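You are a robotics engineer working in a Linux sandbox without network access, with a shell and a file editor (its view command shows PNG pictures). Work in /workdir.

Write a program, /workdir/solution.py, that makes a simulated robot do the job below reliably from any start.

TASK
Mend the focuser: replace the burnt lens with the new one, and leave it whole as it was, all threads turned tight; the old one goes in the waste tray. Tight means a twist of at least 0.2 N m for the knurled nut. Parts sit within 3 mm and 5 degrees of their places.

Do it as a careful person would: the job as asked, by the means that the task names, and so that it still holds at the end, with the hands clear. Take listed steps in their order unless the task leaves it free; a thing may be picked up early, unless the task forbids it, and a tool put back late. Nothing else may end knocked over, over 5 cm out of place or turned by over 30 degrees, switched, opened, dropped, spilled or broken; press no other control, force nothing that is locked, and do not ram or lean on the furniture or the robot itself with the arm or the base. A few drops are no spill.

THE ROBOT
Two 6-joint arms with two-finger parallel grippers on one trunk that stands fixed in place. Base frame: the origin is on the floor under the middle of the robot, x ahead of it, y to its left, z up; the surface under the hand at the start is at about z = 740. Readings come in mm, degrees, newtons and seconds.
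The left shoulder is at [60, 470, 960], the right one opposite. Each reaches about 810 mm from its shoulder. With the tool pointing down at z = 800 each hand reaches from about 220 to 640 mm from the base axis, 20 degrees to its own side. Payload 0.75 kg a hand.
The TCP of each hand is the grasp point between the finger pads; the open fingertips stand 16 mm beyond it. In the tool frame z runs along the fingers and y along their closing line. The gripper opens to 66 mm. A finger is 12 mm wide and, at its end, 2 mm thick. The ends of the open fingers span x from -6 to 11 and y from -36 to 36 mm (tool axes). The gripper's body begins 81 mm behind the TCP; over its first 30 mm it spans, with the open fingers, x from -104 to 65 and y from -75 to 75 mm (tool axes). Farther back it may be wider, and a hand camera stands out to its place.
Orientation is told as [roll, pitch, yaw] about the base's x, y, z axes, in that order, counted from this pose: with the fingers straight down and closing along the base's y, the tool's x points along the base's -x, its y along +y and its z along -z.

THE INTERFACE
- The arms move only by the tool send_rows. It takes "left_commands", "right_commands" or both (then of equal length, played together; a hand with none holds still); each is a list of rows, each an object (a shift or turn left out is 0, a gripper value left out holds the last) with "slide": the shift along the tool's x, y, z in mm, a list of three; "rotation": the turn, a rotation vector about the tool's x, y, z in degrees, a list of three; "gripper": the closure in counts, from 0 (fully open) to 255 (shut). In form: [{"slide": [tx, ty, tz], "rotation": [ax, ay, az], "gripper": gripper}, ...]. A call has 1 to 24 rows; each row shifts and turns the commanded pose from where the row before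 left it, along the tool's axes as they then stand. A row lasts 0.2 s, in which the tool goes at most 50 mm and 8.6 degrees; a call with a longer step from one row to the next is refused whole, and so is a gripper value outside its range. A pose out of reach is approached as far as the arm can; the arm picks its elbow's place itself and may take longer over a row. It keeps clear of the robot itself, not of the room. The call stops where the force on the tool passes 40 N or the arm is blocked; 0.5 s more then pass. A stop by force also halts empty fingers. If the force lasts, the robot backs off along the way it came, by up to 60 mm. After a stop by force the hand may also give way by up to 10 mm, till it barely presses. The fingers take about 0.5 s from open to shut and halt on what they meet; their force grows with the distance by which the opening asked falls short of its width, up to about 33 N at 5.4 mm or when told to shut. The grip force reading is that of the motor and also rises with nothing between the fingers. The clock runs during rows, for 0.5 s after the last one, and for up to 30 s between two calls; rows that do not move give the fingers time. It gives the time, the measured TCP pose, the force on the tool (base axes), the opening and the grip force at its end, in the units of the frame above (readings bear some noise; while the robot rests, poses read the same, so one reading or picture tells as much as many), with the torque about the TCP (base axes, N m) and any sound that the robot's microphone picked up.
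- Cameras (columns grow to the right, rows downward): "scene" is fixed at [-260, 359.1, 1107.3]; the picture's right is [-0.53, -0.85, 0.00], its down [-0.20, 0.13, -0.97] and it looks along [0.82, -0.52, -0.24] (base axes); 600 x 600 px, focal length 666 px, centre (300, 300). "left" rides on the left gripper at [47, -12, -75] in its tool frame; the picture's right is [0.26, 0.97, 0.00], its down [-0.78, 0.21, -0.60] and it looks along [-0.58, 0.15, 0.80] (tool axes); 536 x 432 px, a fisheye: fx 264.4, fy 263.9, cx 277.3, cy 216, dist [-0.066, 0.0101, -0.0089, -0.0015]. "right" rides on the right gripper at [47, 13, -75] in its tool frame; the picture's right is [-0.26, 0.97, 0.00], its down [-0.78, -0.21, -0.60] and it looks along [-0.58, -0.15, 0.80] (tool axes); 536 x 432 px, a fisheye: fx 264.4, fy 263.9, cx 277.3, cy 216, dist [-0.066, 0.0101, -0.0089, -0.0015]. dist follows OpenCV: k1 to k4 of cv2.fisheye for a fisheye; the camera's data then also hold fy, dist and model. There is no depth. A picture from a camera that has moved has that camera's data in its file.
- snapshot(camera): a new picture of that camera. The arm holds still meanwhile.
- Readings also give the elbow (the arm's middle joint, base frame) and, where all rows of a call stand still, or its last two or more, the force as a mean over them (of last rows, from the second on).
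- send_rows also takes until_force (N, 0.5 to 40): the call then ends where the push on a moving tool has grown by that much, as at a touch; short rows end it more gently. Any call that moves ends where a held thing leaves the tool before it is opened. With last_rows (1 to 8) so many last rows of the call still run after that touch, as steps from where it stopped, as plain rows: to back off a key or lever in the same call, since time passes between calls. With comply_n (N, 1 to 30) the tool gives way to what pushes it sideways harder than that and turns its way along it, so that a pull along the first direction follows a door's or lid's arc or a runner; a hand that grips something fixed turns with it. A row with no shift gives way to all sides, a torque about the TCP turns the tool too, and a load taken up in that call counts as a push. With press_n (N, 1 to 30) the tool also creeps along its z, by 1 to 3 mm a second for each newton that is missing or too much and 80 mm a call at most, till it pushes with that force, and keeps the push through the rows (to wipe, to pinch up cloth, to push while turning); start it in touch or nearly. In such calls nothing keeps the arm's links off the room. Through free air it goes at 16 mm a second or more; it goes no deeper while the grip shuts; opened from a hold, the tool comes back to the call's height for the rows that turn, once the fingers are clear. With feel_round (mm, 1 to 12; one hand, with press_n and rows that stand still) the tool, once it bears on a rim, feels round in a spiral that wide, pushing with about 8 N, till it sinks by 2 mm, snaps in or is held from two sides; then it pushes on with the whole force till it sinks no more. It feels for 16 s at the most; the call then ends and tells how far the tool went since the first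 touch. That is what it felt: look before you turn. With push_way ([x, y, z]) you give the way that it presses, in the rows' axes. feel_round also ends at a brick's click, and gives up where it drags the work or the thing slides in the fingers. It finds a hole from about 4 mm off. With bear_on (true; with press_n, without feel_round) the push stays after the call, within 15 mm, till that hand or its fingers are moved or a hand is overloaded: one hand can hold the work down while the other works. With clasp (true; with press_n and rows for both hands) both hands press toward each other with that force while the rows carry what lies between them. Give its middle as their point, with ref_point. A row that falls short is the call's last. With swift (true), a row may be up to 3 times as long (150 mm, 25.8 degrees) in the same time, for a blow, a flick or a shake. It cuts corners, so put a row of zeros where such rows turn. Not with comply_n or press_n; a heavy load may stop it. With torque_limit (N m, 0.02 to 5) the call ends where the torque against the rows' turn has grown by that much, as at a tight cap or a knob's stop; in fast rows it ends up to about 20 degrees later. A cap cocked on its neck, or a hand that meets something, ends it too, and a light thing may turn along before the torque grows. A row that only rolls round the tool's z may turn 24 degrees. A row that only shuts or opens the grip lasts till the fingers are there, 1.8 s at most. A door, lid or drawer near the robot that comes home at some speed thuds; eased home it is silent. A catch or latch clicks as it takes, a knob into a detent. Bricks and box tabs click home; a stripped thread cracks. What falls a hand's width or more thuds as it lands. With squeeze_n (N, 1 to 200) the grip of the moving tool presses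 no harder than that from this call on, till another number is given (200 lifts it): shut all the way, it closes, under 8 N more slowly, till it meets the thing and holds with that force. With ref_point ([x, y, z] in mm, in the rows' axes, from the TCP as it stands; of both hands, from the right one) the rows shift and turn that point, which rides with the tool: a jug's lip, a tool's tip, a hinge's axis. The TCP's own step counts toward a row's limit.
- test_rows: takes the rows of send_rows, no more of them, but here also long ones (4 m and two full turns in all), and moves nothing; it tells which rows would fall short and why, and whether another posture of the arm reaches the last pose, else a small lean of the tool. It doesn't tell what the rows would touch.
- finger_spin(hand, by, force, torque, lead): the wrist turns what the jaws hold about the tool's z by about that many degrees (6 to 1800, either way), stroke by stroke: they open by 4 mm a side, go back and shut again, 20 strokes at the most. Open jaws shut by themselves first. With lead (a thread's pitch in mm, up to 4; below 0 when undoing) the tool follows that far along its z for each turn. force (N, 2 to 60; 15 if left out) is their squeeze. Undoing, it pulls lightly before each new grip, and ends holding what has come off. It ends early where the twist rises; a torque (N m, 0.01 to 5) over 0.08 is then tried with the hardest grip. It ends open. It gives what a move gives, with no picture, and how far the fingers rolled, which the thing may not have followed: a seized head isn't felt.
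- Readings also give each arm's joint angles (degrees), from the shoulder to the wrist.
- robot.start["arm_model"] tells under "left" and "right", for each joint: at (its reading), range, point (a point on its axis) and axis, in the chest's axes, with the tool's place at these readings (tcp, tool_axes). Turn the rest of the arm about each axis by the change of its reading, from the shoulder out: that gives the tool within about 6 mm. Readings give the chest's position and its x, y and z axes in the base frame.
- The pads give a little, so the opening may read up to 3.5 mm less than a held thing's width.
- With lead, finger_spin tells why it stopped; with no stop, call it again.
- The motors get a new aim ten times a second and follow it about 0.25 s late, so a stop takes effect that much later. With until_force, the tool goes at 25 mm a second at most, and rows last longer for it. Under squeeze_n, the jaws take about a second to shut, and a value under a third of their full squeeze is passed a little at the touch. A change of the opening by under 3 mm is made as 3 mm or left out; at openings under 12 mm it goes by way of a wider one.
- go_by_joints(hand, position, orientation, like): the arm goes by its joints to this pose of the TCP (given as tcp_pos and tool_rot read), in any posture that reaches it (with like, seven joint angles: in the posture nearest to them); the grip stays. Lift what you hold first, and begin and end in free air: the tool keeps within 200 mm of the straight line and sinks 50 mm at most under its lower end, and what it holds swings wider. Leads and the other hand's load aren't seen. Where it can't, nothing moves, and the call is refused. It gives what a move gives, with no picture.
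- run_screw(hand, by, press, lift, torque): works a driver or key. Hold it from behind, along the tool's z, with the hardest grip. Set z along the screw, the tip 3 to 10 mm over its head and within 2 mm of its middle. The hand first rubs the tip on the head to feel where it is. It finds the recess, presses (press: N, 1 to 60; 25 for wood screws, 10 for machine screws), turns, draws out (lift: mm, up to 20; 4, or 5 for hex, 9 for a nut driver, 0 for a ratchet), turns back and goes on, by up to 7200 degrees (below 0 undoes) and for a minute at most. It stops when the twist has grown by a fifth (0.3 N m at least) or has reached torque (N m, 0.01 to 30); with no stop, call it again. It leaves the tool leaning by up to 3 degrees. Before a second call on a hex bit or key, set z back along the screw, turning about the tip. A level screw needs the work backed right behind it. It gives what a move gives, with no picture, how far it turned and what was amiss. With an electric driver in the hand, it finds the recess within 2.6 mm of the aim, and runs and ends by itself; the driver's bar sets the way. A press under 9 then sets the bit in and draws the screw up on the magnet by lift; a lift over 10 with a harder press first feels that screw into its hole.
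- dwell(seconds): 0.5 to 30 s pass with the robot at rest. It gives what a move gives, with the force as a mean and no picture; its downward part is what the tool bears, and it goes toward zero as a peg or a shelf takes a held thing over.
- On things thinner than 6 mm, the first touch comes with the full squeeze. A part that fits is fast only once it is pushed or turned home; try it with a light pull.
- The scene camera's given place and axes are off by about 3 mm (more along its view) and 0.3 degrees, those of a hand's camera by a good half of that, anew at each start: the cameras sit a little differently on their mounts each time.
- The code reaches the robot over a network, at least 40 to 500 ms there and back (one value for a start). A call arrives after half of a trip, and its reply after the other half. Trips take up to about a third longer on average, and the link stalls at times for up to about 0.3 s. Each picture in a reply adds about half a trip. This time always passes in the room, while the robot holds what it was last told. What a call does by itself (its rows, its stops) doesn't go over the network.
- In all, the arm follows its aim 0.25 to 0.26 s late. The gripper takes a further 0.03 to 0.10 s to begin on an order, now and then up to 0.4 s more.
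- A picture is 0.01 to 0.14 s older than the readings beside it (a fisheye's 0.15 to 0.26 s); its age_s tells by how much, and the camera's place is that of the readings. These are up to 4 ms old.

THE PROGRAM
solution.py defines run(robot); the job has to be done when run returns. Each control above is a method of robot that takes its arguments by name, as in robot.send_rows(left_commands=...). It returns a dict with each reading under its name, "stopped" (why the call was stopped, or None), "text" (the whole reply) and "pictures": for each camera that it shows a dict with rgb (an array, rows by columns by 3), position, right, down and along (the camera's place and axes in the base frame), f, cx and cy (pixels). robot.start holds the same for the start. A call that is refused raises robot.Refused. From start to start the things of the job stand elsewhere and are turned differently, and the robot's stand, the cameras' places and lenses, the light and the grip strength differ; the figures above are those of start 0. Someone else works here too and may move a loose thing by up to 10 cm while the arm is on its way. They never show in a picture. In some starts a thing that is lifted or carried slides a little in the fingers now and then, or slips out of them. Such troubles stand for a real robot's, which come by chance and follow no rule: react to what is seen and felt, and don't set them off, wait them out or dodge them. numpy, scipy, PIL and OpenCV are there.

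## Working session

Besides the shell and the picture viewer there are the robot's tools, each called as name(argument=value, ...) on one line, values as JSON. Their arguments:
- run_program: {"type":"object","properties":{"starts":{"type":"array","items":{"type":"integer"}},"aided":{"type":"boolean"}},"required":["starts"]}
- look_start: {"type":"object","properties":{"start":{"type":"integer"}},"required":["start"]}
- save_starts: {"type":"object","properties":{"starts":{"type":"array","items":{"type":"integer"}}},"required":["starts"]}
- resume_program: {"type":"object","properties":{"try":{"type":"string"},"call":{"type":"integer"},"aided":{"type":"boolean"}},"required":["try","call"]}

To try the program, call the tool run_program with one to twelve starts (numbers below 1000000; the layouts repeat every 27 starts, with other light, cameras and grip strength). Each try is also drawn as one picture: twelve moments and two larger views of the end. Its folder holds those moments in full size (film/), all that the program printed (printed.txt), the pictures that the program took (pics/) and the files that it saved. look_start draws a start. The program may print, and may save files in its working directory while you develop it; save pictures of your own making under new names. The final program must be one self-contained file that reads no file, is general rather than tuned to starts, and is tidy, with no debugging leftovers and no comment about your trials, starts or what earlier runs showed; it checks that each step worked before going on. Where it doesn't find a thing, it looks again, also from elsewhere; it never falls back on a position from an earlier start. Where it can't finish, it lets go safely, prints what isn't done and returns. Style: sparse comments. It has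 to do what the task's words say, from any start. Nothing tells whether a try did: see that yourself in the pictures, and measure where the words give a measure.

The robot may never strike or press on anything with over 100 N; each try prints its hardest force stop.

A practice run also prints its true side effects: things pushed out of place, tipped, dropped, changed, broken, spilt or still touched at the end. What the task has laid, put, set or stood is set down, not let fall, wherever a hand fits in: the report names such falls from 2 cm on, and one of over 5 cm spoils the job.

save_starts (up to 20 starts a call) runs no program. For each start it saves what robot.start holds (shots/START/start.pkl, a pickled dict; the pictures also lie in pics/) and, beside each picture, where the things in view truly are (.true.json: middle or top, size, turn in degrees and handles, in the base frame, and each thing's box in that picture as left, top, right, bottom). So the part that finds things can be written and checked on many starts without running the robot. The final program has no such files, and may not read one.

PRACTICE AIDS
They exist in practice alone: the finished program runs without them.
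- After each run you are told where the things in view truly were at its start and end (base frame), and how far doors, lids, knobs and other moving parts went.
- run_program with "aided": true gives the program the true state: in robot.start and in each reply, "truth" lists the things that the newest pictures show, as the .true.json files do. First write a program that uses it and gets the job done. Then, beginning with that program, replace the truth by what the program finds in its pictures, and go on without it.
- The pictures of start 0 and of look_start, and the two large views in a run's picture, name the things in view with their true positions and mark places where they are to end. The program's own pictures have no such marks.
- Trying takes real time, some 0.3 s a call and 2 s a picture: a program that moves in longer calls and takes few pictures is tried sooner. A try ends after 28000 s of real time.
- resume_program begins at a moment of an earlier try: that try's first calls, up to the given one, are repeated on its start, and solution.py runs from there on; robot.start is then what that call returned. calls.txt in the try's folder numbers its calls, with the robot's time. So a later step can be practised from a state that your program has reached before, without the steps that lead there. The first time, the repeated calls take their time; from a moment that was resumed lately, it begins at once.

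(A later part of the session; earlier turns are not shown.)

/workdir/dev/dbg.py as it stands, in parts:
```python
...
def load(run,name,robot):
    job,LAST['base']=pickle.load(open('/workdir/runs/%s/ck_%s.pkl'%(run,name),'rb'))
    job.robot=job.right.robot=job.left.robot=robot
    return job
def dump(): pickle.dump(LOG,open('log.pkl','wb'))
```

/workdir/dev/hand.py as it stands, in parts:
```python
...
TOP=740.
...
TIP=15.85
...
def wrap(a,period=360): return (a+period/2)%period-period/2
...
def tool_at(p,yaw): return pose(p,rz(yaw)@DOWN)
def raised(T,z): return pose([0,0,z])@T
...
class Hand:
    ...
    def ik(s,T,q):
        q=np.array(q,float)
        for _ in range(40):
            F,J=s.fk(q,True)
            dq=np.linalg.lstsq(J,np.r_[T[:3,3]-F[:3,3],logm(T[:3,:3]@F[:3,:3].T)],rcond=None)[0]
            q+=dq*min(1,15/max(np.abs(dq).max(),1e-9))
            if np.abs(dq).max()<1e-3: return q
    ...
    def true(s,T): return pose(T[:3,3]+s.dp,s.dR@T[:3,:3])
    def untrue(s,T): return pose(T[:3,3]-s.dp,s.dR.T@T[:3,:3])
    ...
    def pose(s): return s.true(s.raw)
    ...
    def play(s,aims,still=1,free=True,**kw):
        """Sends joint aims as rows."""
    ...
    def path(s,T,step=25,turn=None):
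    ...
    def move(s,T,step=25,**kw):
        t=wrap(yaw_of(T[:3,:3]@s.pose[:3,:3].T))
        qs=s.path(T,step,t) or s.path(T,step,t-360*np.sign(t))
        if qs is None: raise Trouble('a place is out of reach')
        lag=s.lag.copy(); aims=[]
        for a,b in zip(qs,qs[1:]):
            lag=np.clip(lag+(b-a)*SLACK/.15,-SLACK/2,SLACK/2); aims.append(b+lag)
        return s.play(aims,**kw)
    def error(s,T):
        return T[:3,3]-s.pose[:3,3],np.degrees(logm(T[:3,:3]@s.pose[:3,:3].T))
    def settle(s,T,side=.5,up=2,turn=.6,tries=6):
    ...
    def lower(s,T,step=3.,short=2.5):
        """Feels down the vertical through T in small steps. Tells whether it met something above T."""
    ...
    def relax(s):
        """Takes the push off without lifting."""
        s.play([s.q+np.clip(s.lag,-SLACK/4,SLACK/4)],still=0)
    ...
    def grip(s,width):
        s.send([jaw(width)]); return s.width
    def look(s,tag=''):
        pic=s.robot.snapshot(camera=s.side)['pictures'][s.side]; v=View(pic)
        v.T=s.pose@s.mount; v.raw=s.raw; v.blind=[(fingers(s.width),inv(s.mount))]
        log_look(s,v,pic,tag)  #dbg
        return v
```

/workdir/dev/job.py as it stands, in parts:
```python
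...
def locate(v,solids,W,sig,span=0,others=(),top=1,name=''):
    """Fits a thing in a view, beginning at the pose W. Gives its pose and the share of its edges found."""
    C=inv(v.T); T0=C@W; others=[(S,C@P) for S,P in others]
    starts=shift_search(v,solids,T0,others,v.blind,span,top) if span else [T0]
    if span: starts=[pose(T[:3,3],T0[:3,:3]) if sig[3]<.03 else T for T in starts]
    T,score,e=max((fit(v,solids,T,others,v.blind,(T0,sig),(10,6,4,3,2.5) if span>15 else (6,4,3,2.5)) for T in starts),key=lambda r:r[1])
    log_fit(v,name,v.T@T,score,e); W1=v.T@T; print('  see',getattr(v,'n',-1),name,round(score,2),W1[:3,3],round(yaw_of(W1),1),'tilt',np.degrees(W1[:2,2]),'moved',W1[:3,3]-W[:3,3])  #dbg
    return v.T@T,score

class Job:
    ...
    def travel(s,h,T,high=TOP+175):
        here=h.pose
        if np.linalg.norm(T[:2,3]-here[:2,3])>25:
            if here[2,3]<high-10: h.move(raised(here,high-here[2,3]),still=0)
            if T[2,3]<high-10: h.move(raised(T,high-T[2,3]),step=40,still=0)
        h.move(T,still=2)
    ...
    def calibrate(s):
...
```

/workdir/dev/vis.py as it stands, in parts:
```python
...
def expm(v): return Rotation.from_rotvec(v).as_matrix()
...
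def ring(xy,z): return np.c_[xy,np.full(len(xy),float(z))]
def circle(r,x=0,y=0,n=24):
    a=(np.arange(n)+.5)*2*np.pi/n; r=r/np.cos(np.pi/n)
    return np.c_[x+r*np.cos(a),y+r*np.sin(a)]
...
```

View /workdir/start0/pics/000_scene.png

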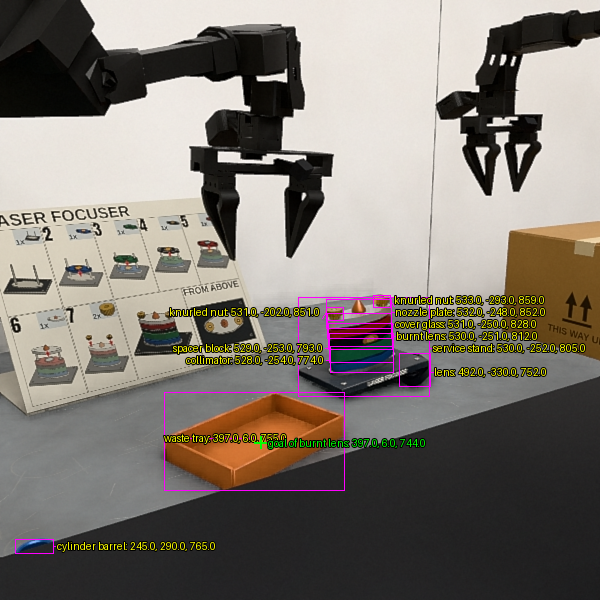

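```bash
cd /workdir; ls shots/0 shots/0/pics; cat shots/0/pics/*scene.true.json | head -120; cat tools/sum.py tools/fits.py tools/m.py tools/rect.py
```

```text
shots/0:
pics
start.pkl

shots/0/pics:
000_left.json
000_left.png
000_left.true.json
000_right.json
000_right.png
000_right.true.json
000_scene.json
000_scene.png
000_scene.true.json
{"time_s": 0.0, "things": [{"name": "service stand", "centre": [530.0, -252.0, 805.0], "size": [170.0, 120.0, 114.0], "yaw": -89.0, "tilt": 5, "foot_top_z": [739.0, 871.0], "box": [298, 297, 429, 396]}, {"name": "collimator", "centre": [528.0, -254.0, 774.0], "size": [118.0, 48.0, 16.0], "yaw": -89.0, "tilt": 5, "foot_top_z": [761.0, 788.0], "box": [330, 346, 393, 372]}, {"name": "spacer block", "centre": [529.0, -253.0, 793.0], "size": [118.0, 48.0, 22.0], "yaw": -89.0, "tilt": 5, "foot_top_z": [776.0, 810.0], "box": [329, 333, 393, 362]}, {"name": "lens", "centre": [492.0, -330.0, 752.0], "size": [118.0, 48.0, 16.0], "yaw": -43.0, "tilt": 10, "foot_top_z": [740.0, 764.0], "box": [399, 353, 430, 386]}, {"name": "cover glass", "centre": [531.0, -250.0, 828.0], "size": [118.0, 48.0, 16.0], "yaw": -89.0, "tilt": 5, "foot_top_z": [814.0, 842.0], "box": [327, 313, 391, 338]}, {"name": "nozzle plate", "centre": [532.0, -248.0, 852.0], "size": [118.0, 48.0, 31.0], "yaw": -89.0, "tilt": 5, "foot_top_z": [830.0, 873.0], "box": [326, 299, 391, 328]}, {"name": "knurled nut", "centre": [531.0, -202.0, 851.0], "size": [25.0, 25.0, 14.0], "yaw": -89.0, "tilt": 5, "foot_top_z": [843.0, 860.0], "box": [326, 307, 343, 320]}, {"name": "knurled nut", "centre": [533.0, -293.0, 859.0], "size": [25.0, 25.0, 14.0], "yaw": -89.0, "tilt": 5, "foot_top_z": [850.0, 867.0], "box": [373, 295, 390, 307]}, {"name": "burnt lens", "centre": [530.0, -251.0, 812.0],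 "size": [118.0, 48.0, 16.0], "yaw": -89.0, "tilt": 5, "foot_top_z": [798.0, 826.0], "box": [328, 323, 392, 349]}, {"name": "waste tray", "top": [397.0, 6.0, 744.0], "size": [178.0, 108.0], "yaw": 107.0}, {"name": "waste tray", "centre": [397.0, 6.0, 755.0], "size": [190.0, 120.0, 30.0], "yaw": 107.0, "tilt": 0, "foot_top_z": [740.0, 770.0], "box": [164, 392, 344, 490]}, {"name": "cylinder barrel", "centre": [245.0, 290.0, 765.0], "size": [32.0, 32.0, 50.0], "yaw": -81.0, "tilt": 0, "foot_top_z": [740.0, 790.0], "box": [15, 539, 53, 553]}]}import json,pickle,sys
for s in range(27):
    T={}
    L=[]
    for c in ('scene','left','right'):
        for t in json.load(open(f'shots/{s}/pics/000_{c}.true.json'))['things']:
            k=(t['name'],tuple(t.get('centre',t.get('top'))))
            if k not in T: T[k]=t
    d=pickle.load(open(f'shots/{s}/start.pkl','rb'))
    print('==',s,d['left_tcp_pos'],d['right_tcp_pos'],d['pictures']['scene']['position'],d['chest position'], d['pictures']['left']['f'],d['pictures']['right']['f'])
    for k,t in T.items():
        if 'centre' in t: print('   ',t['name'],t['centre'],t['size'],t['yaw'],t['tilt'],t['foot_top_z'])
import sys;sys.path.insert(0,'/workdir/dev')
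from hand import *
# usage: fits.py run cols scale n n n...   (a-b ranges allowed)
L=pickle.load(open('runs/%s/log.pkl'%sys.argv[1],'rb')); cols=int(sys.argv[2]); sc=float(sys.argv[3])
ns=[]; crop=None; raw=False
for a in sys.argv[4:]:
    if a=='raw': raw=True
    elif ',' in a: crop=[int(x) for x in a.split(',')]
    else: ns+=list(range(int(a.split('-')[0]),int(a.split('-')[-1])+1))
looks={l[4]['n']:l for l in L if l[0]=='look'}; ims=[]
for n in ns:
    if n not in looks: continue
    fs=[l for l in L if l[0]=='fit' and l[1]==n]
    im=draw(View(looks[n][3]),[] if raw else [f[5] for f in fs],sc,crop).copy()
    cv2.putText(im,'%d %s '%(n,looks[n][2])+' '.join('%s %.2f'%(f[2],f[4]) for f in fs[:4]),(4,14),0,.5,(0,0,255),1); ims.append(im)
while len(ims)%cols: ims.append(ims[0]*0)
cv2.imwrite('tmp/a.png',np.vstack([np.hstack(ims[i:i+cols]) for i in range(0,len(ims),cols)]))
import sys,cv2,numpy as np
# usage: m.py out cols scale gamma files...
out,cols,sc,g=sys.argv[1],int(sys.argv[2]),float(sys.argv[3]),float(sys.argv[4])
ims=[]
for f in sys.argv[5:]:
    im=cv2.imread(f); im=cv2.resize(im,None,fx=sc,fy=sc,interpolation=cv2.INTER_CUBIC if sc>1 else cv2.INTER_AREA)
    im=(255*(im/255.)**g).astype(np.uint8)
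    cv2.putText(im,f.split('/')[-1][:-4],(5,18),0,0.6,(0,255,255),2); ims.append(im)
h=max(i.shape[0] for i in ims); w=max(i.shape[1] for i in ims)
ims=[cv2.copyMakeBorder(i,0,h-i.shape[0],0,w-i.shape[1],0) for i in ims]
while len(ims)%cols: ims.append(np.zeros_like(ims[0]))
cv2.imwrite(out,np.vstack([np.hstack(ims[i:i+cols]) for i in range(0,len(ims),cols)]))
import sys;sys.path.insert(0,'/workdir/dev')
from hand import *
ims=[]
for n in sys.argv[1:]:
    st=pickle.load(open('shots/%s/start.pkl'%n,'rb')); row=[]
    X,Y=np.meshgrid(np.arange(900,50,-4.),np.arange(600,-900,-4.),indexing='ij'); P=np.stack([X,Y,X*0+740],-1)
    for c in ('left','right','scene'):
        v=View(st['pictures'][c]); Pc=app(inv(v.T),P); uv=v.project(Pc); im=v.sample(uv,v.rgb).copy(); im[~v.inside(uv)|(Pc[...,2]<0)]=0
        im=im[:,:,::-1].copy()
        for x in range(100,900,100): cv2.putText(im,str(x),(0,int((900-x)/4)),0,.3,(0,255,255))
        for y in range(-800,600,200): cv2.putText(im,str(y),(int((600-y)/4),210),0,.3,(0,255,255))
        cv2.circle(im,(int((600+470)/4),int(840/4)),int(570/4),(0,255,0)); cv2.circle(im,(int((600-470)/4),int(840/4)),int(570/4),(0,255,0))
        row.append(im)
    ims.append(np.hstack(row)); print(n,st['left_tcp_pos'],st['right_tcp_pos'])
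cv2.imwrite('tmp/a.png',np.vstack(ims))
```

```bash
cd /workdir; cat > tools/lay.py <<'E'
import sys;sys.path.insert(0,'/workdir/dev')
from hand import *
import json
def things(s):
    T={}
    for c in ('scene','left','right'):
        for t in json.load(open(f'/workdir/shots/{s}/pics/000_{c}.true.json'))['things']:
            if 'centre' in t: T.setdefault(t['name'],t)
    return T
if __name__=='__main__':
  for s in range(27):
    T=things(s); S=T['service stand']; W=pose(S['centre'],rz(S['yaw'])); L=T.get('lens'); Y=T['waste tray']
    r=lambda c,y:round(np.hypot(c[0]-60,c[1]-y))
    print(s,'stand',S['centre'],S['yaw'],S['tilt'],r(S['centre'],-470),'| lens',L and (L['centre'],L['yaw'],L['tilt'],L['foot_top_z'],r(L['centre'],-470),'rel',app(inv(W),L['centre'])[:2].round(),wrap(L['yaw']-S['yaw'],180)),'| tray',Y['centre'][:2],Y['yaw'],r(Y['centre'],-470),r(Y['centre'],470))
E
python3 tools/lay.py
```

```text
0 stand [530.0, -252.0, 805.0] -89.0 5 518 | lens ([492.0, -330.0, 752.0], -43.0, 10, [740.0, 764.0], 454, 'rel', array([ 77., -39.]), 46.0) | tray [397.0, 6.0] 107.0 583 573
1 stand [525.0, -254.0, 807.0] -55.0 8 513 | lens ([585.0, -302.0, 748.0], -68.0, 0, [740.0, 756.0], 551, 'rel', array([74., 22.]), -13.0) | tray [410.0, -64.0] -178.0 536 638
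2 stand [457.0, -66.0, 797.0] -54.0 0 566 | lens ([644.0, -437.0, 748.0], -85.0, 0, [740.0, 756.0], 585, 'rel', array([410., -67.]), -31.0) | tray [560.0, 180.0] -90.0 820 578
3 stand [493.0, -136.0, 804.0] -16.0 8 547 | lens ([515.0, -236.0, 748.0], -59.0, 0, [740.0, 756.0], 512, 'rel', array([ 49., -90.]), -43.0) | tray [572.0, 118.0] -39.0 780 621
4 stand [468.0, -157.0, 797.0] -120.0 0 514 | lens ([438.0, -326.0, 748.0], -88.0, 0, [740.0, 756.0], 404, 'rel', array([161.,  59.]), 32.0) | tray [510.0, 180.0] -90.0 791 535
5 stand [545.0, -122.0, 801.0] -77.0 3 597 | lens ([519.0, -185.0, 756.0], -114.0, 8, [739.0, 772.0], 540, 'rel', array([ 56., -40.]), -37.0) | tray [560.0, 330.0] -90.0 943 519
6 stand [529.0, -147.0, 797.0] -133.0 0 569 | lens ([514.0, -348.0, 748.0], -88.0, 0, [740.0, 756.0], 470, 'rel', array([157., 126.]), 45.0) | tray [510.0, 180.0] -90.0 791 535
7 stand [484.0, -212.0, 797.0] -39.0 0 496 | lens ([623.0, -283.0, 748.0], -72.0, 0, [740.0, 756.0], 593, 'rel', array([153.,  32.]), -33.0) | tray [510.0, 180.0] -90.0 791 535
8 stand [465.0, 53.0, 797.0] -66.0 0 661 | lens ([649.0, -141.0, 748.0], -68.0, 0, [740.0, 756.0], 675, 'rel', array([252.,  89.]), -2.0) | tray [510.0, 280.0] -90.0 875 488
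9 stand [465.0, -44.0, 797.0] -138.0 0 588 | lens ([383.0, -102.0, 751.0], -96.0, 5, [739.0, 763.0], 490, 'rel', array([100., -12.]), 42.0) | tray [501.0, 202.0] -20.0 804 516
10 stand [486.0, -269.0, 797.0] -153.0 0 471 | lens ([376.0, -443.0, 748.0], 44.0, 0, [740.0, 756.0], 317, 'rel', array([177., 105.]), 17.0) | tray [510.0, 130.0] -90.0 750 564
11 stand [496.0, -114.0, 797.0] -27.0 0 563 | lens ([686.0, -358.0, 748.0], -69.0, 0, [740.0, 756.0], 636, 'rel', array([ 280., -131.]), -42.0) | tray [560.0, 180.0] -90.0 820 578
12 stand [377.0, -162.0, 797.0] -27.0 0 442 | lens ([597.0, -252.0, 748.0], -70.0, 0, [740.0, 756.0], 580, 'rel', array([237.,  20.]), -43.0) | tray [564.0, 84.0] 154.0 749 635
13 stand [505.0, -114.0, 797.0] -111.0 0 570 | lens ([391.0, -155.0, 748.0], -79.0, 0, [740.0, 756.0], 457, 'rel', array([ 79., -92.]), 32.0) | tray [455.0, 162.0] -80.0 745 501
14 stand [490.0, -66.0, 797.0] -96.0 0 590 | lens ([536.0, -308.0, 748.0], -106.0, 0, [740.0, 756.0], 503, 'rel', array([236.,  71.]), -10.0) | tray [610.0, 230.0] -90.0 890 600
15 stand [496.0, -287.0, 797.0] -86.0 0 473 | lens ([566.0, -350.0, 751.0], -75.0, 6, [739.0, 764.0], 520, 'rel', array([68., 65.]), 11.0) | tray [569.0, 13.0] -95.0 702 684
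16 stand [427.0, -105.0, 797.0] -12.0 0 518 | lens ([522.0, -95.0, 749.0], -58.0, 3, [739.0, 759.0], 595, 'rel', array([91., 30.]), -46.0) | tray [521.0, 115.0] 125.0 745 582
17 stand [517.0, -183.0, 797.0] -23.0 0 540 | lens ([607.0, -190.0, 750.0], -68.0, 5, [739.0, 761.0], 614, 'rel', array([86., 29.]), -45.0) | tray [510.0, 180.0] -90.0 791 535
18 stand [413.0, 18.0, 797.0] -45.0 0 602 | lens ([606.0, -375.0, 748.0], -87.0, 0, [740.0, 756.0], 554, 'rel', array([ 414., -141.]), -42.0) | tray [510.0, 280.0] -90.0 875 488
19 stand [461.0, -69.0, 797.0] -69.0 0 567 | lens ([673.0, -340.0, 748.0], -69.0, 0, [740.0, 756.0], 627, 'rel', array([329., 101.]), 0.0) | tray [510.0, 180.0] -90.0 791 535
20 stand [403.0, -197.0, 797.0] -30.0 0 438 | lens ([606.0, -332.0, 748.0], -74.0, 0, [740.0, 756.0], 563, 'rel', array([243., -15.]), -44.0) | tray [510.0, 180.0] -90.0 791 535
21 stand [535.0, -231.0, 800.0] -74.0 3 532 | lens ([495.0, -298.0, 754.0], -104.0, 6, [740.0, 769.0], 468, 'rel', array([ 53., -57.]), -30.0) | tray [505.0, -17.0] 167.0 635 660
22 stand [450.0, -100.0, 797.0] -90.0 0 538 | lens ([512.0, -298.0, 748.0], -62.0, 0, [740.0, 756.0], 484, 'rel', array([198.,  62.]), 28.0) | tray [510.0, 280.0] -90.0 875 488
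23 stand [463.0, -232.0, 797.0] -74.0 0 468 | lens ([584.0, -411.0, 748.0], -86.0, 0, [740.0, 756.0], 527, 'rel', array([205.,  67.]), -12.0) | tray [510.0, 180.0] -90.0 791 535
24 stand [350.0, 11.0, 797.0] -41.0 0 562 | lens ([624.0, -334.0, 748.0], -70.0, 0, [740.0, 756.0], 580, 'rel', array([433., -81.]), -29.0) | tray [510.0, 230.0] -90.0 832 510
25 stand [408.0, -119.0, 799.0] -63.0 3 494 | lens ([470.0, -163.0, 753.0], -74.0, 6, [739.0, 767.0], 512, 'rel', array([67., 35.]), -11.0) | tray [458.0, 160.0] -59.0 745 504
26 stand [373.0, -84.0, 797.0] -15.0 0 497 | lens ([499.0, -144.0, 748.0], -56.0, 0, [740.0, 756.0], 547, 'rel', array([137., -25.]), -41.0) | tray [492.0, 181.0] 40.0 781 520
```

```bash
cd /workdir; cat > tools/wedge.py <<'E'
import sys;sys.path.insert(0,'/workdir/tools')
from lay import *
ims=[]
for s in (0,1,3,5,9,15,16,17,21,25,13,26):
    T=things(s); S=T['service stand']; c=np.array(S['centre'][:2]); im=np.full((400,400,3),255,np.uint8); k=1.1
    px=lambda P:np.round(np.c_[200-(P[:,1]-c[1])*k,200-(P[:,0]-c[0])*k]).astype(np.int32)
    def poly(t,xy,col,th=1): cv2.polylines(im,[px(app(pose(t['centre'],rz(t['yaw'])),ring(xy,0)))],True,col,th,cv2.LINE_AA)
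    poly(S,box(85,60),(0,0,0)); poly(S,OUT,(0,0,255)); L=T['lens']; poly(L,OUT,(0,150,0),2)
    for x in (-46,46): poly(L,circle(8.6,x),(0,150,0))
    poly(L,circle(19.6),(0,150,0)); poly(T['waste tray'],box(95,60),(0,128,255))
    for r in (500,585): cv2.polylines(im,[px(circle(r,60,-470,200))],True,(255,0,0))
    cv2.putText(im,'%d stand tilt %d lens tilt %d z %d'%(s,S['tilt'],L['tilt'],L['centre'][2]),(5,15),0,.5,(0,0,0)); ims.append(im)
cv2.imwrite('tmp/a.png',np.vstack([np.hstack(ims[i:i+4]) for i in range(0,12,4)]))
E
python3 tools/wedge.py
```

```text
(no output)
```

View /workdir/tmp/a.png

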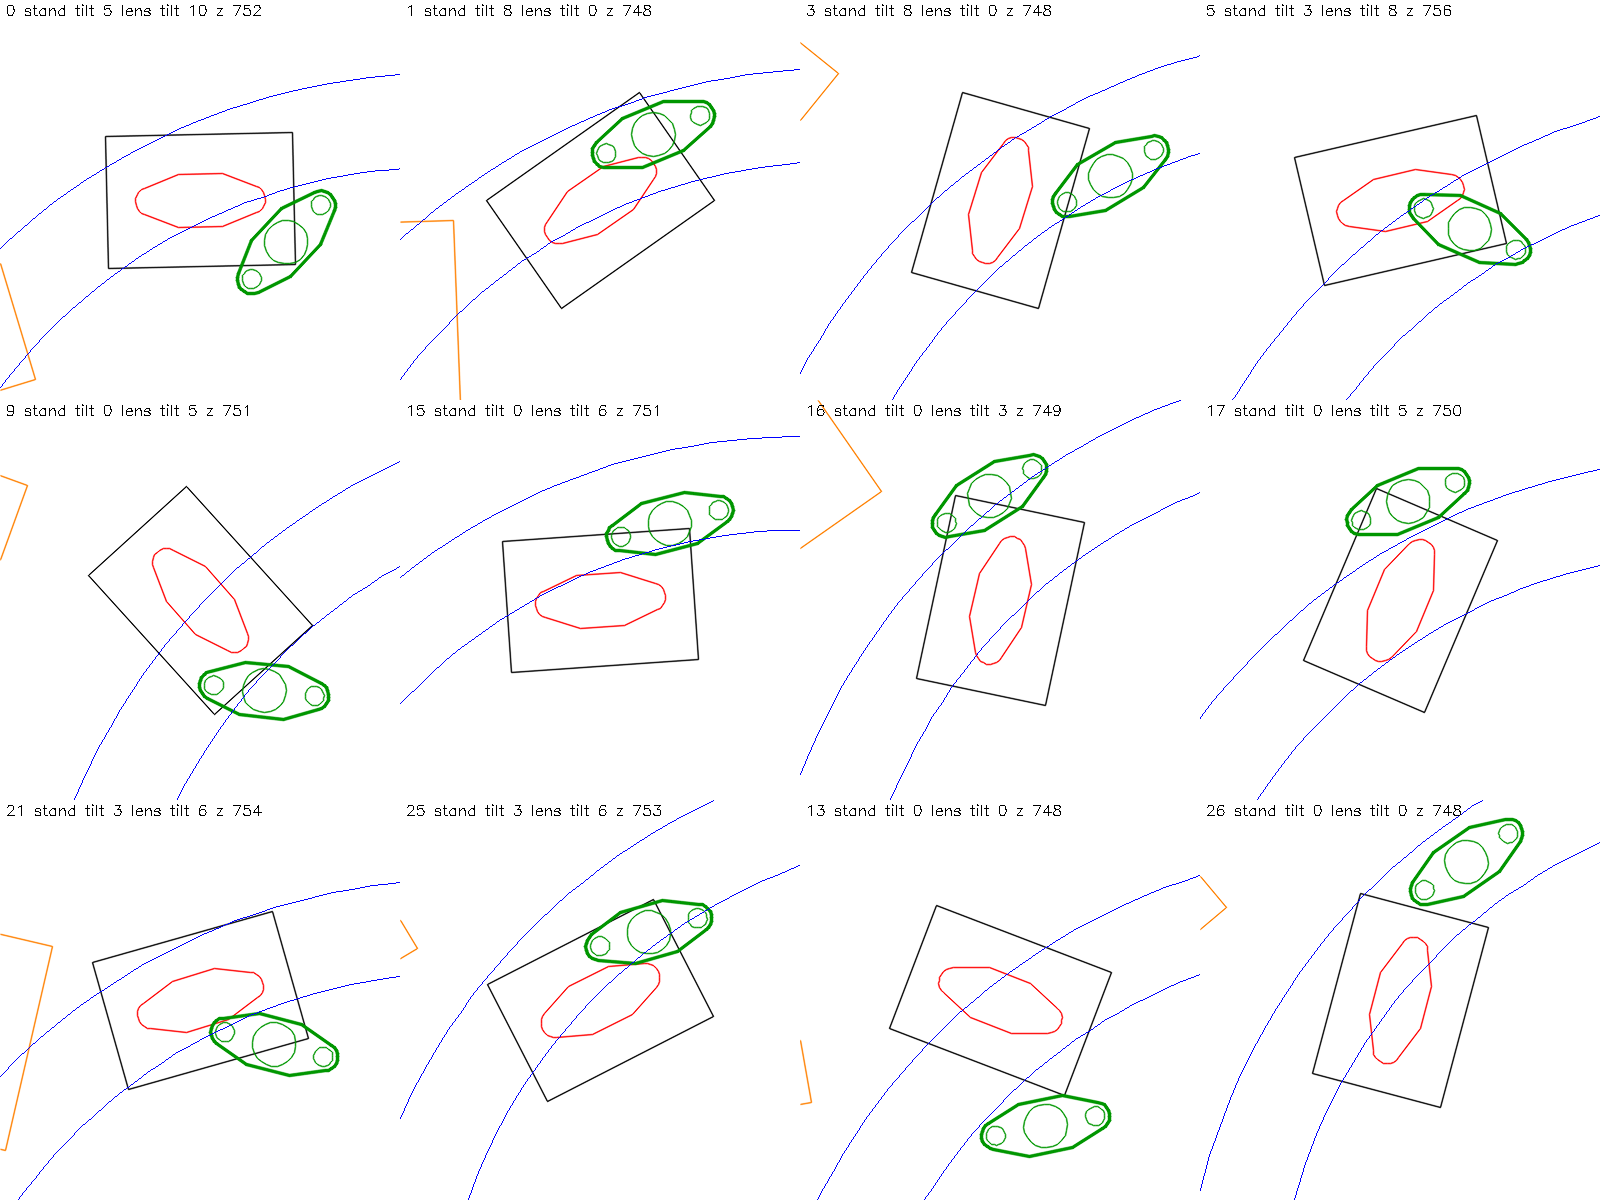

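```bash
cd /workdir; cat > solution.py <<'E'
import sys;sys.path.insert(0,'/workdir/dev')
from job import *
def tr(name): return [t for t in LAST['d']['truth'] if t['name']==name and 'centre' in t]
def rel():
    S,L=tr('service stand'),tr('lens')
    if not S or not L: return S and S[0]['centre'],L and L[0]['centre']
    S,L=S[0],L[0]; W=pose(S['centre'],rz(S['yaw']))
    return 'stand',S['centre'],S['yaw'],S['tilt'],'lens',app(inv(W),L['centre'])[:2].round(),L['centre'][2],wrap(L['yaw']-S['yaw'],180),L['tilt']
def run(robot):
  try:
    j=Job(robot); h=j.right
    T={t['name']:t for t in robot.start['truth']}
    c=T['service stand']['centre']; j.stand=pose([c[0],c[1],740],rz(T['service stand']['yaw']))
    j.left.move(tool_at([300,350,1030],0))
    j.calibrate()
    off=(app(j.stand,[0,0,57])-c)*[1,1,0]
    def end(lean=30):
        L=(tr('lens') or [T['lens']])[0]; u=rz(L['yaw'])[:,0]; u=u*np.sign(u@(np.array(L['centre'])-c)); p=(np.array(L['centre'])+off+46*u)*[1,1,0]+[0,0,TOP+2]
        return u,tool_at(p,np.degrees(np.arctan2(u[1],u[0])))@pose(R=expm([0,np.radians(lean),0]))@pose([-3,0,-TIP])
    u,G=end(); print(u,G[:3,2],G[:3,0])
    h.grip(44); j.travel(h,pose(u*25)@raised(G,60)); h.look(); u,G=end(); h.move(raised(G,18),step=8,still=2); h.look()
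    u,G=end(); h.settle(raised(G,18),side=1,up=3,turn=1)
    print('met',h.lower(raised(G,-3)),h.error(G)); h.relax(); print('grip',h.grip(0)); h.look(); print(*rel())
    P=h.pose
    for d in (8,16,24,32,40,50,60,70):
        r=h.play([h.ik(h.untrue(pose(u*d)@P),h.q)],still=2,free=False); h.look()
        print(d,h.pose[:3,3]-P[:3,3],h.force,h.width,*rel())
        if h.width<5 or r['stopped']: break
    h.relax(); h.grip(44); h.move(raised(h.pose,70),still=2); h.look()
  finally: dump()
E
sed -i 's/^            print(.    lower.,/            if VERBOSE: print("    lower",/' dev/hand.py; echo "VERBOSE=False" >> dev/dbg.py; sed -i "s/; W1=v.T@T; print('  see'/; W1=v.T@T; VERBOSE and print('  see'/" dev/job.py; grep -n VERBOSE dev/*.py | cut -c1-150
```

```text
dev/dbg.py:27:VERBOSE=False
dev/hand.py:115:            if VERBOSE: print("    lower",round(z-T[2,3],1),dp,dr,s.force)  #dbg
dev/job.py:10:    log_fit(v,name,v.T@T,score,e); W1=v.T@T; VERBOSE and print('  see',getattr(v,'n',-1),name,round(score,2),W1[:3,3],round(yaw_of(W1),1
```

run_program(starts=[0,1,9,15,21,25], aided=true)

```text
start 0: the program ran to its end; ended at 58 s after 34 calls; force stops 0; side effects: none; picture: runs/015_start0/film.png
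truly, at the start (base frame, mm): service stand middle [530.0, -252.0, 805.0], turned -89.0 degrees; collimator middle [528.0, -254.0, 774.0], turned -89.0 degrees; spacer block middle [529.0, -253.0, 793.0], turned -89.0 degrees; lens middle [492.0, -330.0, 752.0], turned -43.0 degrees; cover glass middle [531.0, -250.0, 828.0], turned -89.0 degrees; nozzle plate middle [532.0, -248.0, 852.0], turned -89.0 degrees; knurled nut middle [531.0, -202.0, 851.0], turned -89.0 degrees; knurled nut middle [533.0, -293.0, 859.0], turned -89.0 degrees; burnt lens middle [530.0, -251.0, 812.0], turned -89.0 degrees; waste tray top [397.0, 6.0, 744.0], turned 107.0 degrees; waste tray middle [397.0, 6.0, 755.0], turned 107.0 degrees; cylinder barrel middle [245.0, 290.0, 765.0], turned -81.0 degrees
truly, at the end (base frame, mm): service stand middle [528.0, -244.0, 805.0], turned -92.0 degrees; collimator middle [527.0, -246.0, 774.0], turned -92.0 degrees; spacer block middle [528.0, -245.0, 793.0], turned -92.0 degrees; lens middle [486.0, -320.0, 752.0], turned -46.0 degrees; cover glass middle [530.0, -242.0, 828.0], turned -92.0 degrees; nozzle plate middle [531.0, -240.0, 852.0], turned -92.0 degrees; knurled nut middle [533.0, -194.0, 851.0], turned -92.0 degrees; knurled nut middle [529.0, -286.0, 859.0], turned -92.0 degrees; burnt lens middle [529.0, -243.0, 812.0], turned -92.0 degrees; waste tray top [397.0, 6.0, 744.0], turned 107.0 degrees; cylinder barrel middle [245.0, 290.0, 765.0], turned -81.0 degrees; waste tray middle [397.0, 6.0, 755.0], turned 107.0 degrees
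calibrated [-1.78 -0.09  5.2   0.16  0.09] [  -0.    526.75 -256.21  749.15] [-4.71  2.58] -90.35072970085305 13.2
[ 0.73 -0.68 -0.  ] [-0.37  0.34 -0.87] [-0.63  0.59  0.5 ]
met True (array([-1.05, -2.18, -2.97]), array([-0.13, -0.1 ,  0.52]))
grip 31.2
stand [531.0, -248.0, 805.0] -90.0 5 lens [ 78. -39.] 751.0 47.0 8
   ! 29 ['stopped in row 3 (right hand): the held thing left the tool; the commanded pose is now the measured one']
8 [ 9.2 -2.2 10.5] [-0.7 -0.4 -0.1] 0.0 stand [529.0, -244.0, 805.0] -91.0 5 lens [ 78. -40.] 752.0 46.0 10

start 1: the program crashed; ended at 22 s after 10 calls; force stops 0; side effects: none; picture: runs/015_start1/film.png
truly, at the start (base frame, mm): service stand middle [525.0, -254.0, 807.0], turned -55.0 degrees; collimator middle [529.0, -253.0, 776.0], turned -55.0 degrees; spacer block middle [527.0, -253.0, 795.0], turned -55.0 degrees; lens middle [585.0, -302.0, 748.0], turned -68.0 degrees; cover glass middle [522.0, -254.0, 830.0], turned -55.0 degrees; nozzle plate middle [519.0, -255.0, 853.0], turned -55.0 degrees; knurled nut middle [492.0, -217.0, 854.0], turned -55.0 degrees; knurled nut middle [544.0, -293.0, 859.0], turned -55.0 degrees; burnt lens middle [524.0, -254.0, 814.0], turned -55.0 degrees; waste tray top [410.0, -64.0, 744.0], turned -178.0 degrees; waste tray middle [410.0, -64.0, 755.0], turned -178.0 degrees; cylinder barrel middle [245.0, 240.0, 765.0], turned -81.0 degrees
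truly, at the end (base frame, mm): service stand middle [525.0, -254.0, 807.0], turned -55.0 degrees; collimator middle [529.0, -253.0, 776.0], turned -55.0 degrees; spacer block middle [527.0, -253.0, 795.0], turned -55.0 degrees; lens middle [585.0, -302.0, 748.0], turned -68.0 degrees; cover glass middle [522.0, -254.0, 830.0], turned -55.0 degrees; nozzle plate middle [519.0, -255.0, 853.0], turned -55.0 degrees; knurled nut middle [492.0, -217.0, 854.0], turned -55.0 degrees; knurled nut middle [544.0, -293.0, 859.0], turned -55.0 degrees; burnt lens middle [524.0, -254.0, 814.0], turned -55.0 degrees; waste tray top [410.0, -64.0, 744.0], turned -178.0 degrees; waste tray middle [410.0, -64.0, 755.0], turned -178.0 degrees; cylinder barrel middle [245.0, 240.0, 765.0], turned -81.0 degrees; leaflet middle [771.0, -39.0, 873.0], turned -87.0 degrees
calibrated [-0.37 -1.44  1.23 -0.04  0.09] [   0.    532.64 -252.25  751.27] [ 1.91 -7.77] -55.328027555784296 3.0
[ 0.37 -0.93 -0.  ] [-0.19  0.46 -0.87] [-0.32  0.8   0.5 ]
Traceback (most recent call last):
  File "solution.py", line 21, in run
    h.grip(44); j.travel(h,pose(u*25)@raised(G,60)); h.look(); u,G=end(); h.move(raised(G,18),step=8,still=2); h.look()
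                ~~~~~~~~^^^^^^^^^^^^^^^^^^^^^^^^^^^
  File "/workdir/dev/job.py", line 22, in travel
    if T[2,3]<high-10: h.move(raised(T,high-T[2,3]),step=40,still=0)
                       ~~~~~~^^^^^^^^^^^^^^^^^^^^^^^^^^^^^^^^^^^^^^^
  File "/workdir/dev/hand.py", line 86, in move
    if qs is None: raise Trouble('a place is out of reach')
                   ^^^^^^^^^^^^^^^^^^^^^^^^^^^^^^^^^^^^^^^^
hand.Trouble: a place is out of reach

start 9: the program ran to its end; ended at 50 s after 33 calls; force stops 0; side effects: none; picture: runs/015_start9/film.png
truly, at the start (base frame, mm): service stand middle [465.0, -44.0, 797.0], turned -138.0 degrees; collimator middle [465.0, -44.0, 766.0], turned -138.0 degrees; spacer block middle [465.0, -44.0, 785.0], turned -138.0 degrees; lens middle [383.0, -102.0, 751.0], turned -96.0 degrees; cover glass middle [466.0, -44.0, 820.0], turned -138.0 degrees; nozzle plate middle [466.0, -44.0, 844.0], turned -138.0 degrees; knurled nut middle [500.0, -13.0, 847.0], turned -138.0 degrees; knurled nut middle [432.0, -75.0, 848.0], turned -138.0 degrees; burnt lens middle [466.0, -44.0, 804.0], turned -138.0 degrees; waste tray top [501.0, 202.0, 744.0], turned -20.0 degrees; waste tray middle [501.0, 202.0, 755.0], turned -20.0 degrees
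truly, at the end (base frame, mm): service stand middle [481.0, -30.0, 800.0], turned -139.0 degrees; collimator middle [480.0, -31.0, 769.0], turned -139.0 degrees; spacer block middle [480.0, -30.0, 788.0], turned -139.0 degrees; lens middle [393.0, -87.0, 751.0], turned -101.0 degrees; cover glass middle [482.0, -29.0, 823.0], turned -139.0 degrees; nozzle plate middle [482.0, -28.0, 847.0], turned -139.0 degrees; knurled nut middle [517.0, 1.0, 848.0], turned -139.0 degrees; knurled nut middle [448.0, -58.0, 852.0], turned -139.0 degrees; burnt lens middle [481.0, -30.0, 807.0], turned -139.0 degrees; waste tray top [501.0, 202.0, 744.0], turned -20.0 degrees; cylinder barrel middle [245.0, 490.0, 765.0], turned -81.0 degrees; waste tray middle [501.0, 202.0, 755.0], turned -20.0 degrees
calibrated [ 1.97  0.35 -2.32 -0.17 -0.02] [ -0.   466.71 -44.95 739.7 ] [0.19 0.17] -138.14083892143523 4.5
calibrated [ 1.78  0.17 -2.3  -0.18 -0.02] [  0.32 467.29 -45.59 740.  ] [0. 0.] -138.11370781325184 4.6
[-0.1  -0.99 -0.  ] [ 0.05  0.5  -0.87] [0.09 0.86 0.5 ]
met True (array([-2.32, -0.51, -0.3 ]), array([-0.31,  0.49,  0.44]))
grip 0.0
stand [481.0, -30.0, 800.0] -139.0 3 lens [104. -15.] 751.0 38.0 6
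8 [ 2.2 -5.9 -0.4] [ 3.5  5.4 -2.1] 0.0 stand [481.0, -30.0, 800.0] -139.0 2 lens [104. -15.] 751.0 38.0 6

start 15: the program ran to its end; ended at 46 s after 31 calls; force stops 0; side effects: none; picture: runs/015_start15/film.png
truly, at the start (base frame, mm): service stand middle [496.0, -287.0, 797.0], turned -86.0 degrees; collimator middle [497.0, -287.0, 766.0], turned -86.0 degrees; spacer block middle [496.0, -287.0, 785.0], turned -86.0 degrees; lens middle [566.0, -350.0, 751.0], turned -75.0 degrees; cover glass middle [496.0, -287.0, 820.0], turned -86.0 degrees; nozzle plate middle [496.0, -287.0, 844.0], turned -86.0 degrees; knurled nut middle [492.0, -241.0, 847.0], turned -86.0 degrees; knurled nut middle [499.0, -333.0, 847.0], turned -86.0 degrees; burnt lens middle [496.0, -287.0, 804.0], turned -86.0 degrees; waste tray top [569.0, 13.0, 744.0], turned -95.0 degrees; cylinder barrel middle [345.0, 240.0, 765.0], turned -81.0 degrees; waste tray middle [569.0, 13.0, 755.0], turned -95.0 degrees
truly, at the end (base frame, mm): service stand middle [480.0, -270.0, 803.0], turned -81.0 degrees; collimator middle [483.0, -270.0, 772.0], turned -81.0 degrees; spacer block middle [481.0, -270.0, 791.0], turned -81.0 degrees; lens middle [560.0, -332.0, 748.0], turned -86.0 degrees; cover glass middle [478.0, -270.0, 826.0], turned -81.0 degrees; nozzle plate middle [475.0, -270.0, 849.0], turned -81.0 degrees; knurled nut middle [468.0, -224.0, 852.0], turned -81.0 degrees; knurled nut middle [482.0, -315.0, 854.0], turned -81.0 degrees; burnt lens middle [479.0, -270.0, 810.0], turned -81.0 degrees; waste tray top [569.0, 13.0, 744.0], turned -95.0 degrees; cylinder barrel middle [345.0, 240.0, 765.0], turned -81.0 degrees; leaflet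 middle [842.0, -161.0, 873.0], turned -71.0 degrees; waste tray middle [569.0, 13.0, 755.0], turned -95.0 degrees
calibrated [-2.44  0.69 -0.17 -0.05  0.05] [   0.    493.53 -285.91  740.41] [0.17 0.18] -85.52877241202529 7.8
calibrated [-2.6   0.52 -0.32 -0.05  0.05] [  -0.47  494.17 -286.55  740.  ] [0. 0.] -85.67383931684425 7.9
[ 0.26 -0.97 -0.  ] [-0.13  0.48 -0.87] [-0.22  0.84  0.5 ]
met True (array([ 0.4 ,  0.56, -3.4 ]), array([-0.32,  0.24, -0.45]))
grip 0.0
stand [480.0, -270.0, 803.0] -81.0 5 lens [74. 69.] 748.0 -5.0 0
8 [-0.7 -4.6  1.9] [-6.8  0.2  0.3] 0.0 stand [480.0, -270.0, 803.0] -81.0 5 lens [74. 69.] 748.0 -5.0 0

start 21: the program ran to its end; ended at 54 s after 37 calls; force stops 0; side effects: none; picture: runs/015_start21/film.png
truly, at the start (base frame, mm): service stand middle [535.0, -231.0, 800.0], turned -74.0 degrees; collimator middle [533.0, -231.0, 769.0], turned -74.0 degrees; spacer block middle [534.0, -231.0, 788.0], turned -74.0 degrees; lens middle [495.0, -298.0, 754.0], turned -104.0 degrees; cover glass middle [536.0, -230.0, 823.0], turned -74.0 degrees; nozzle plate middle [538.0, -230.0, 846.0], turned -74.0 degrees; knurled nut middle [525.0, -186.0, 850.0], turned -74.0 degrees; knurled nut middle [551.0, -274.0, 850.0], turned -74.0 degrees; burnt lens middle [535.0, -230.0, 807.0], turned -74.0 degrees; waste tray top [505.0, -17.0, 744.0], turned 167.0 degrees; waste tray middle [505.0, -17.0, 755.0], turned 167.0 degrees; cylinder barrel middle [295.0, 240.0, 765.0], turned -81.0 degrees; leaflet middle [770.0, -58.0, 873.0], turned -93.0 degrees
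truly, at the end (base frame, mm): service stand middle [535.0, -228.0, 800.0], turned -76.0 degrees; collimator middle [532.0, -228.0, 770.0], turned -76.0 degrees; spacer block middle [534.0, -228.0, 788.0], turned -76.0 degrees; lens middle [492.0, -296.0, 755.0], turned -104.0 degrees; cover glass middle [536.0, -227.0, 823.0], turned -76.0 degrees; nozzle plate middle [538.0, -227.0, 847.0], turned -76.0 degrees; knurled nut middle [527.0, -182.0, 850.0], turned -76.0 degrees; knurled nut middle [549.0, -272.0, 850.0], turned -76.0 degrees; burnt lens middle [535.0, -228.0, 807.0], turned -76.0 degrees; waste tray top [505.0, -17.0, 744.0], turned 167.0 degrees; cylinder barrel middle [295.0, 240.0, 765.0], turned -81.0 degrees; waste tray middle [505.0, -17.0, 755.0], turned 167.0 degrees; leaflet middle [770.0, -58.0, 873.0], turned -93.0 degrees
calibrated [-1.41  0.19  0.53  0.03  0.06] [  -0.    532.11 -232.05  743.18] [-0.95  3.  ] -74.35719140758185 4.9
[-0.24 -0.97 -0.  ] [ 0.12  0.49 -0.87] [0.21 0.84 0.5 ]
met True (array([-1.18,  0.25, -1.67]), array([-0.14,  0.21,  0.17]))
grip 30.8
stand [536.0, -229.0, 801.0] -75.0 5 lens [ 55. -58.] 756.0 -29.0 8
8 [-0.6 -2.8  0.2] [ 7.1  4.  -2.8] 28.4 stand [536.0, -229.0, 801.0] -75.0 5 lens [ 56. -58.] 756.0 -28.0 8
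16 [-1.9 -5.8 -0.1] [ 8.1  8.4 -4.3] 25.4 stand [536.0, -229.0, 801.0] -75.0 5 lens [ 55. -59.] 756.0 -29.0 8
   ! 32 ['stopped in row 3 (right hand): the held thing left the tool; the commanded pose is now the measured one']
24 [ -5.2 -17.3   0.1] [-3.3 -3.  -3.5] 0.0 stand [534.0, -229.0, 800.0] -76.0 4 lens [ 56. -57.] 755.0 -28.0 7

start 25: the program ran to its end; ended at 53 s after 35 calls; force stops 0; side effects: none; picture: runs/015_start25/film.png
truly, at the start (base frame, mm): service stand middle [408.0, -119.0, 799.0], turned -63.0 degrees; collimator middle [409.0, -118.0, 768.0], turned -63.0 degrees; spacer block middle [408.0, -119.0, 787.0], turned -63.0 degrees; lens middle [470.0, -163.0, 753.0], turned -74.0 degrees; cover glass middle [407.0, -119.0, 822.0], turned -63.0 degrees; nozzle plate middle [406.0, -120.0, 846.0], turned -63.0 degrees; knurled nut middle [385.0, -79.0, 849.0], turned -63.0 degrees; knurled nut middle [427.0, -161.0, 849.0], turned -63.0 degrees; burnt lens middle [407.0, -119.0, 806.0], turned -63.0 degrees; waste tray top [458.0, 160.0, 744.0], turned -59.0 degrees; waste tray middle [458.0, 160.0, 755.0], turned -59.0 degrees; cylinder barrel middle [245.0, 390.0, 765.0], turned -81.0 degrees
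truly, at the end (base frame, mm): service stand middle [404.0, -114.0, 800.0], turned -61.0 degrees; collimator middle [405.0, -113.0, 769.0], turned -61.0 degrees; spacer block middle [404.0, -114.0, 788.0], turned -61.0 degrees; lens middle [470.0, -156.0, 753.0], turned -70.0 degrees; cover glass middle [403.0, -115.0, 823.0], turned -61.0 degrees; nozzle plate middle [401.0, -116.0, 846.0], turned -61.0 degrees; knurled nut middle [379.0, -76.0, 850.0], turned -61.0 degrees; knurled nut middle [424.0, -156.0, 850.0], turned -61.0 degrees; burnt lens middle [403.0, -115.0, 807.0], turned -61.0 degrees; waste tray top [458.0, 160.0, 744.0], turned -59.0 degrees; cylinder barrel middle [245.0, 390.0, 765.0], turned -81.0 degrees; leaflet middle [795.0, -28.0, 873.0], turned -87.0 degrees; waste tray middle [458.0, 160.0, 755.0], turned -59.0 degrees
calibrated [ 2.46  0.84 -4.86  0.07  0.  ] [  -0.    413.27 -123.92  741.02] [ 0.5  -2.28] -63.646229341086205 16.8
[ 0.28 -0.96 -0.  ] [-0.14  0.48 -0.87] [-0.24  0.83  0.5 ]
met False (array([0.38, 0.54, 2.23]), array([-0.12,  0.04,  0.01]))
grip 0.0
stand [405.0, -114.0, 800.0] -61.0 3 lens [70. 37.] 753.0 -10.0 8
8 [ 0.8 -3.8  0.4] [ 2.8  1.3 -0.7] 0.0 stand [404.0, -114.0, 800.0] -61.0 3 lens [69. 37.] 753.0 -9.0 7
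```

```bash
cd /workdir; cat tools/calls.py; ls runs/015_start15/pics runs/015_start15/film; for s in 15 9 25 21; do python3 tools/fits.py 015_start$s 4 0.75 raw 4-7; cp tmp/a.png tmp/b$s.png; done; python3 - <<'E'
import cv2,numpy as np
cv2.imwrite('/workdir/tmp/a.png',np.vstack([cv2.imread('/workdir/tmp/b%d.png'%s) for s in (15,9,25,21)]))
E
```

```text
import sys;sys.path.insert(0,'/workdir/dev')
from hand import *
L=[l for l in pickle.load(open('runs/%s/log.pkl'%sys.argv[1],'rb')) if l[0] in('rows','look','call')]
base=int(sys.argv[5]) if len(sys.argv)>5 else 0
for i in range(int(sys.argv[2]),min(len(L)+base,int(sys.argv[3]))+1):
    l=L[i-1-base]
    if l[0]=='look': print(i,'look',l[4]['n']); continue
    d=l[2]; s=l[1]; tr=[(t['centre'],t['yaw'],t['tilt']) for t in d.get('truth',[]) if any(k in t['name'] for k in sys.argv[4].split(',')) and 'centre' in t]
    print(i,d['clock'],len(l[4]),d[s+'_tcp_pos'],d[s+'_tool_rot'],d[s+'_width'],d[s+'_wrist_force'],d[s+'_wrist_torque'][2],d['stopped'] or '',tr)
runs/015_start15/film:
00_0s.png
01_7s.png
02_7s.png
03_16s.png
04_22s.png
05_27s.png
06_27s.png
07_34s.png
08_39s.png
09_44s.png
10_44s.png
11_46s.png

runs/015_start15/pics:
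000_left.json
000_left.png
000_right.json
000_right.png
000_scene.json
000_scene.png
004_right.json
004_right.png
006_right.json
006_right.png
009_right.json
009_right.png
011_right.json
011_right.png
018_right.json
018_right.png
021_right.json
021_right.png
031_right.json
031_right.png
033_right.json
033_right.png
038_right.json
038_right.png
```

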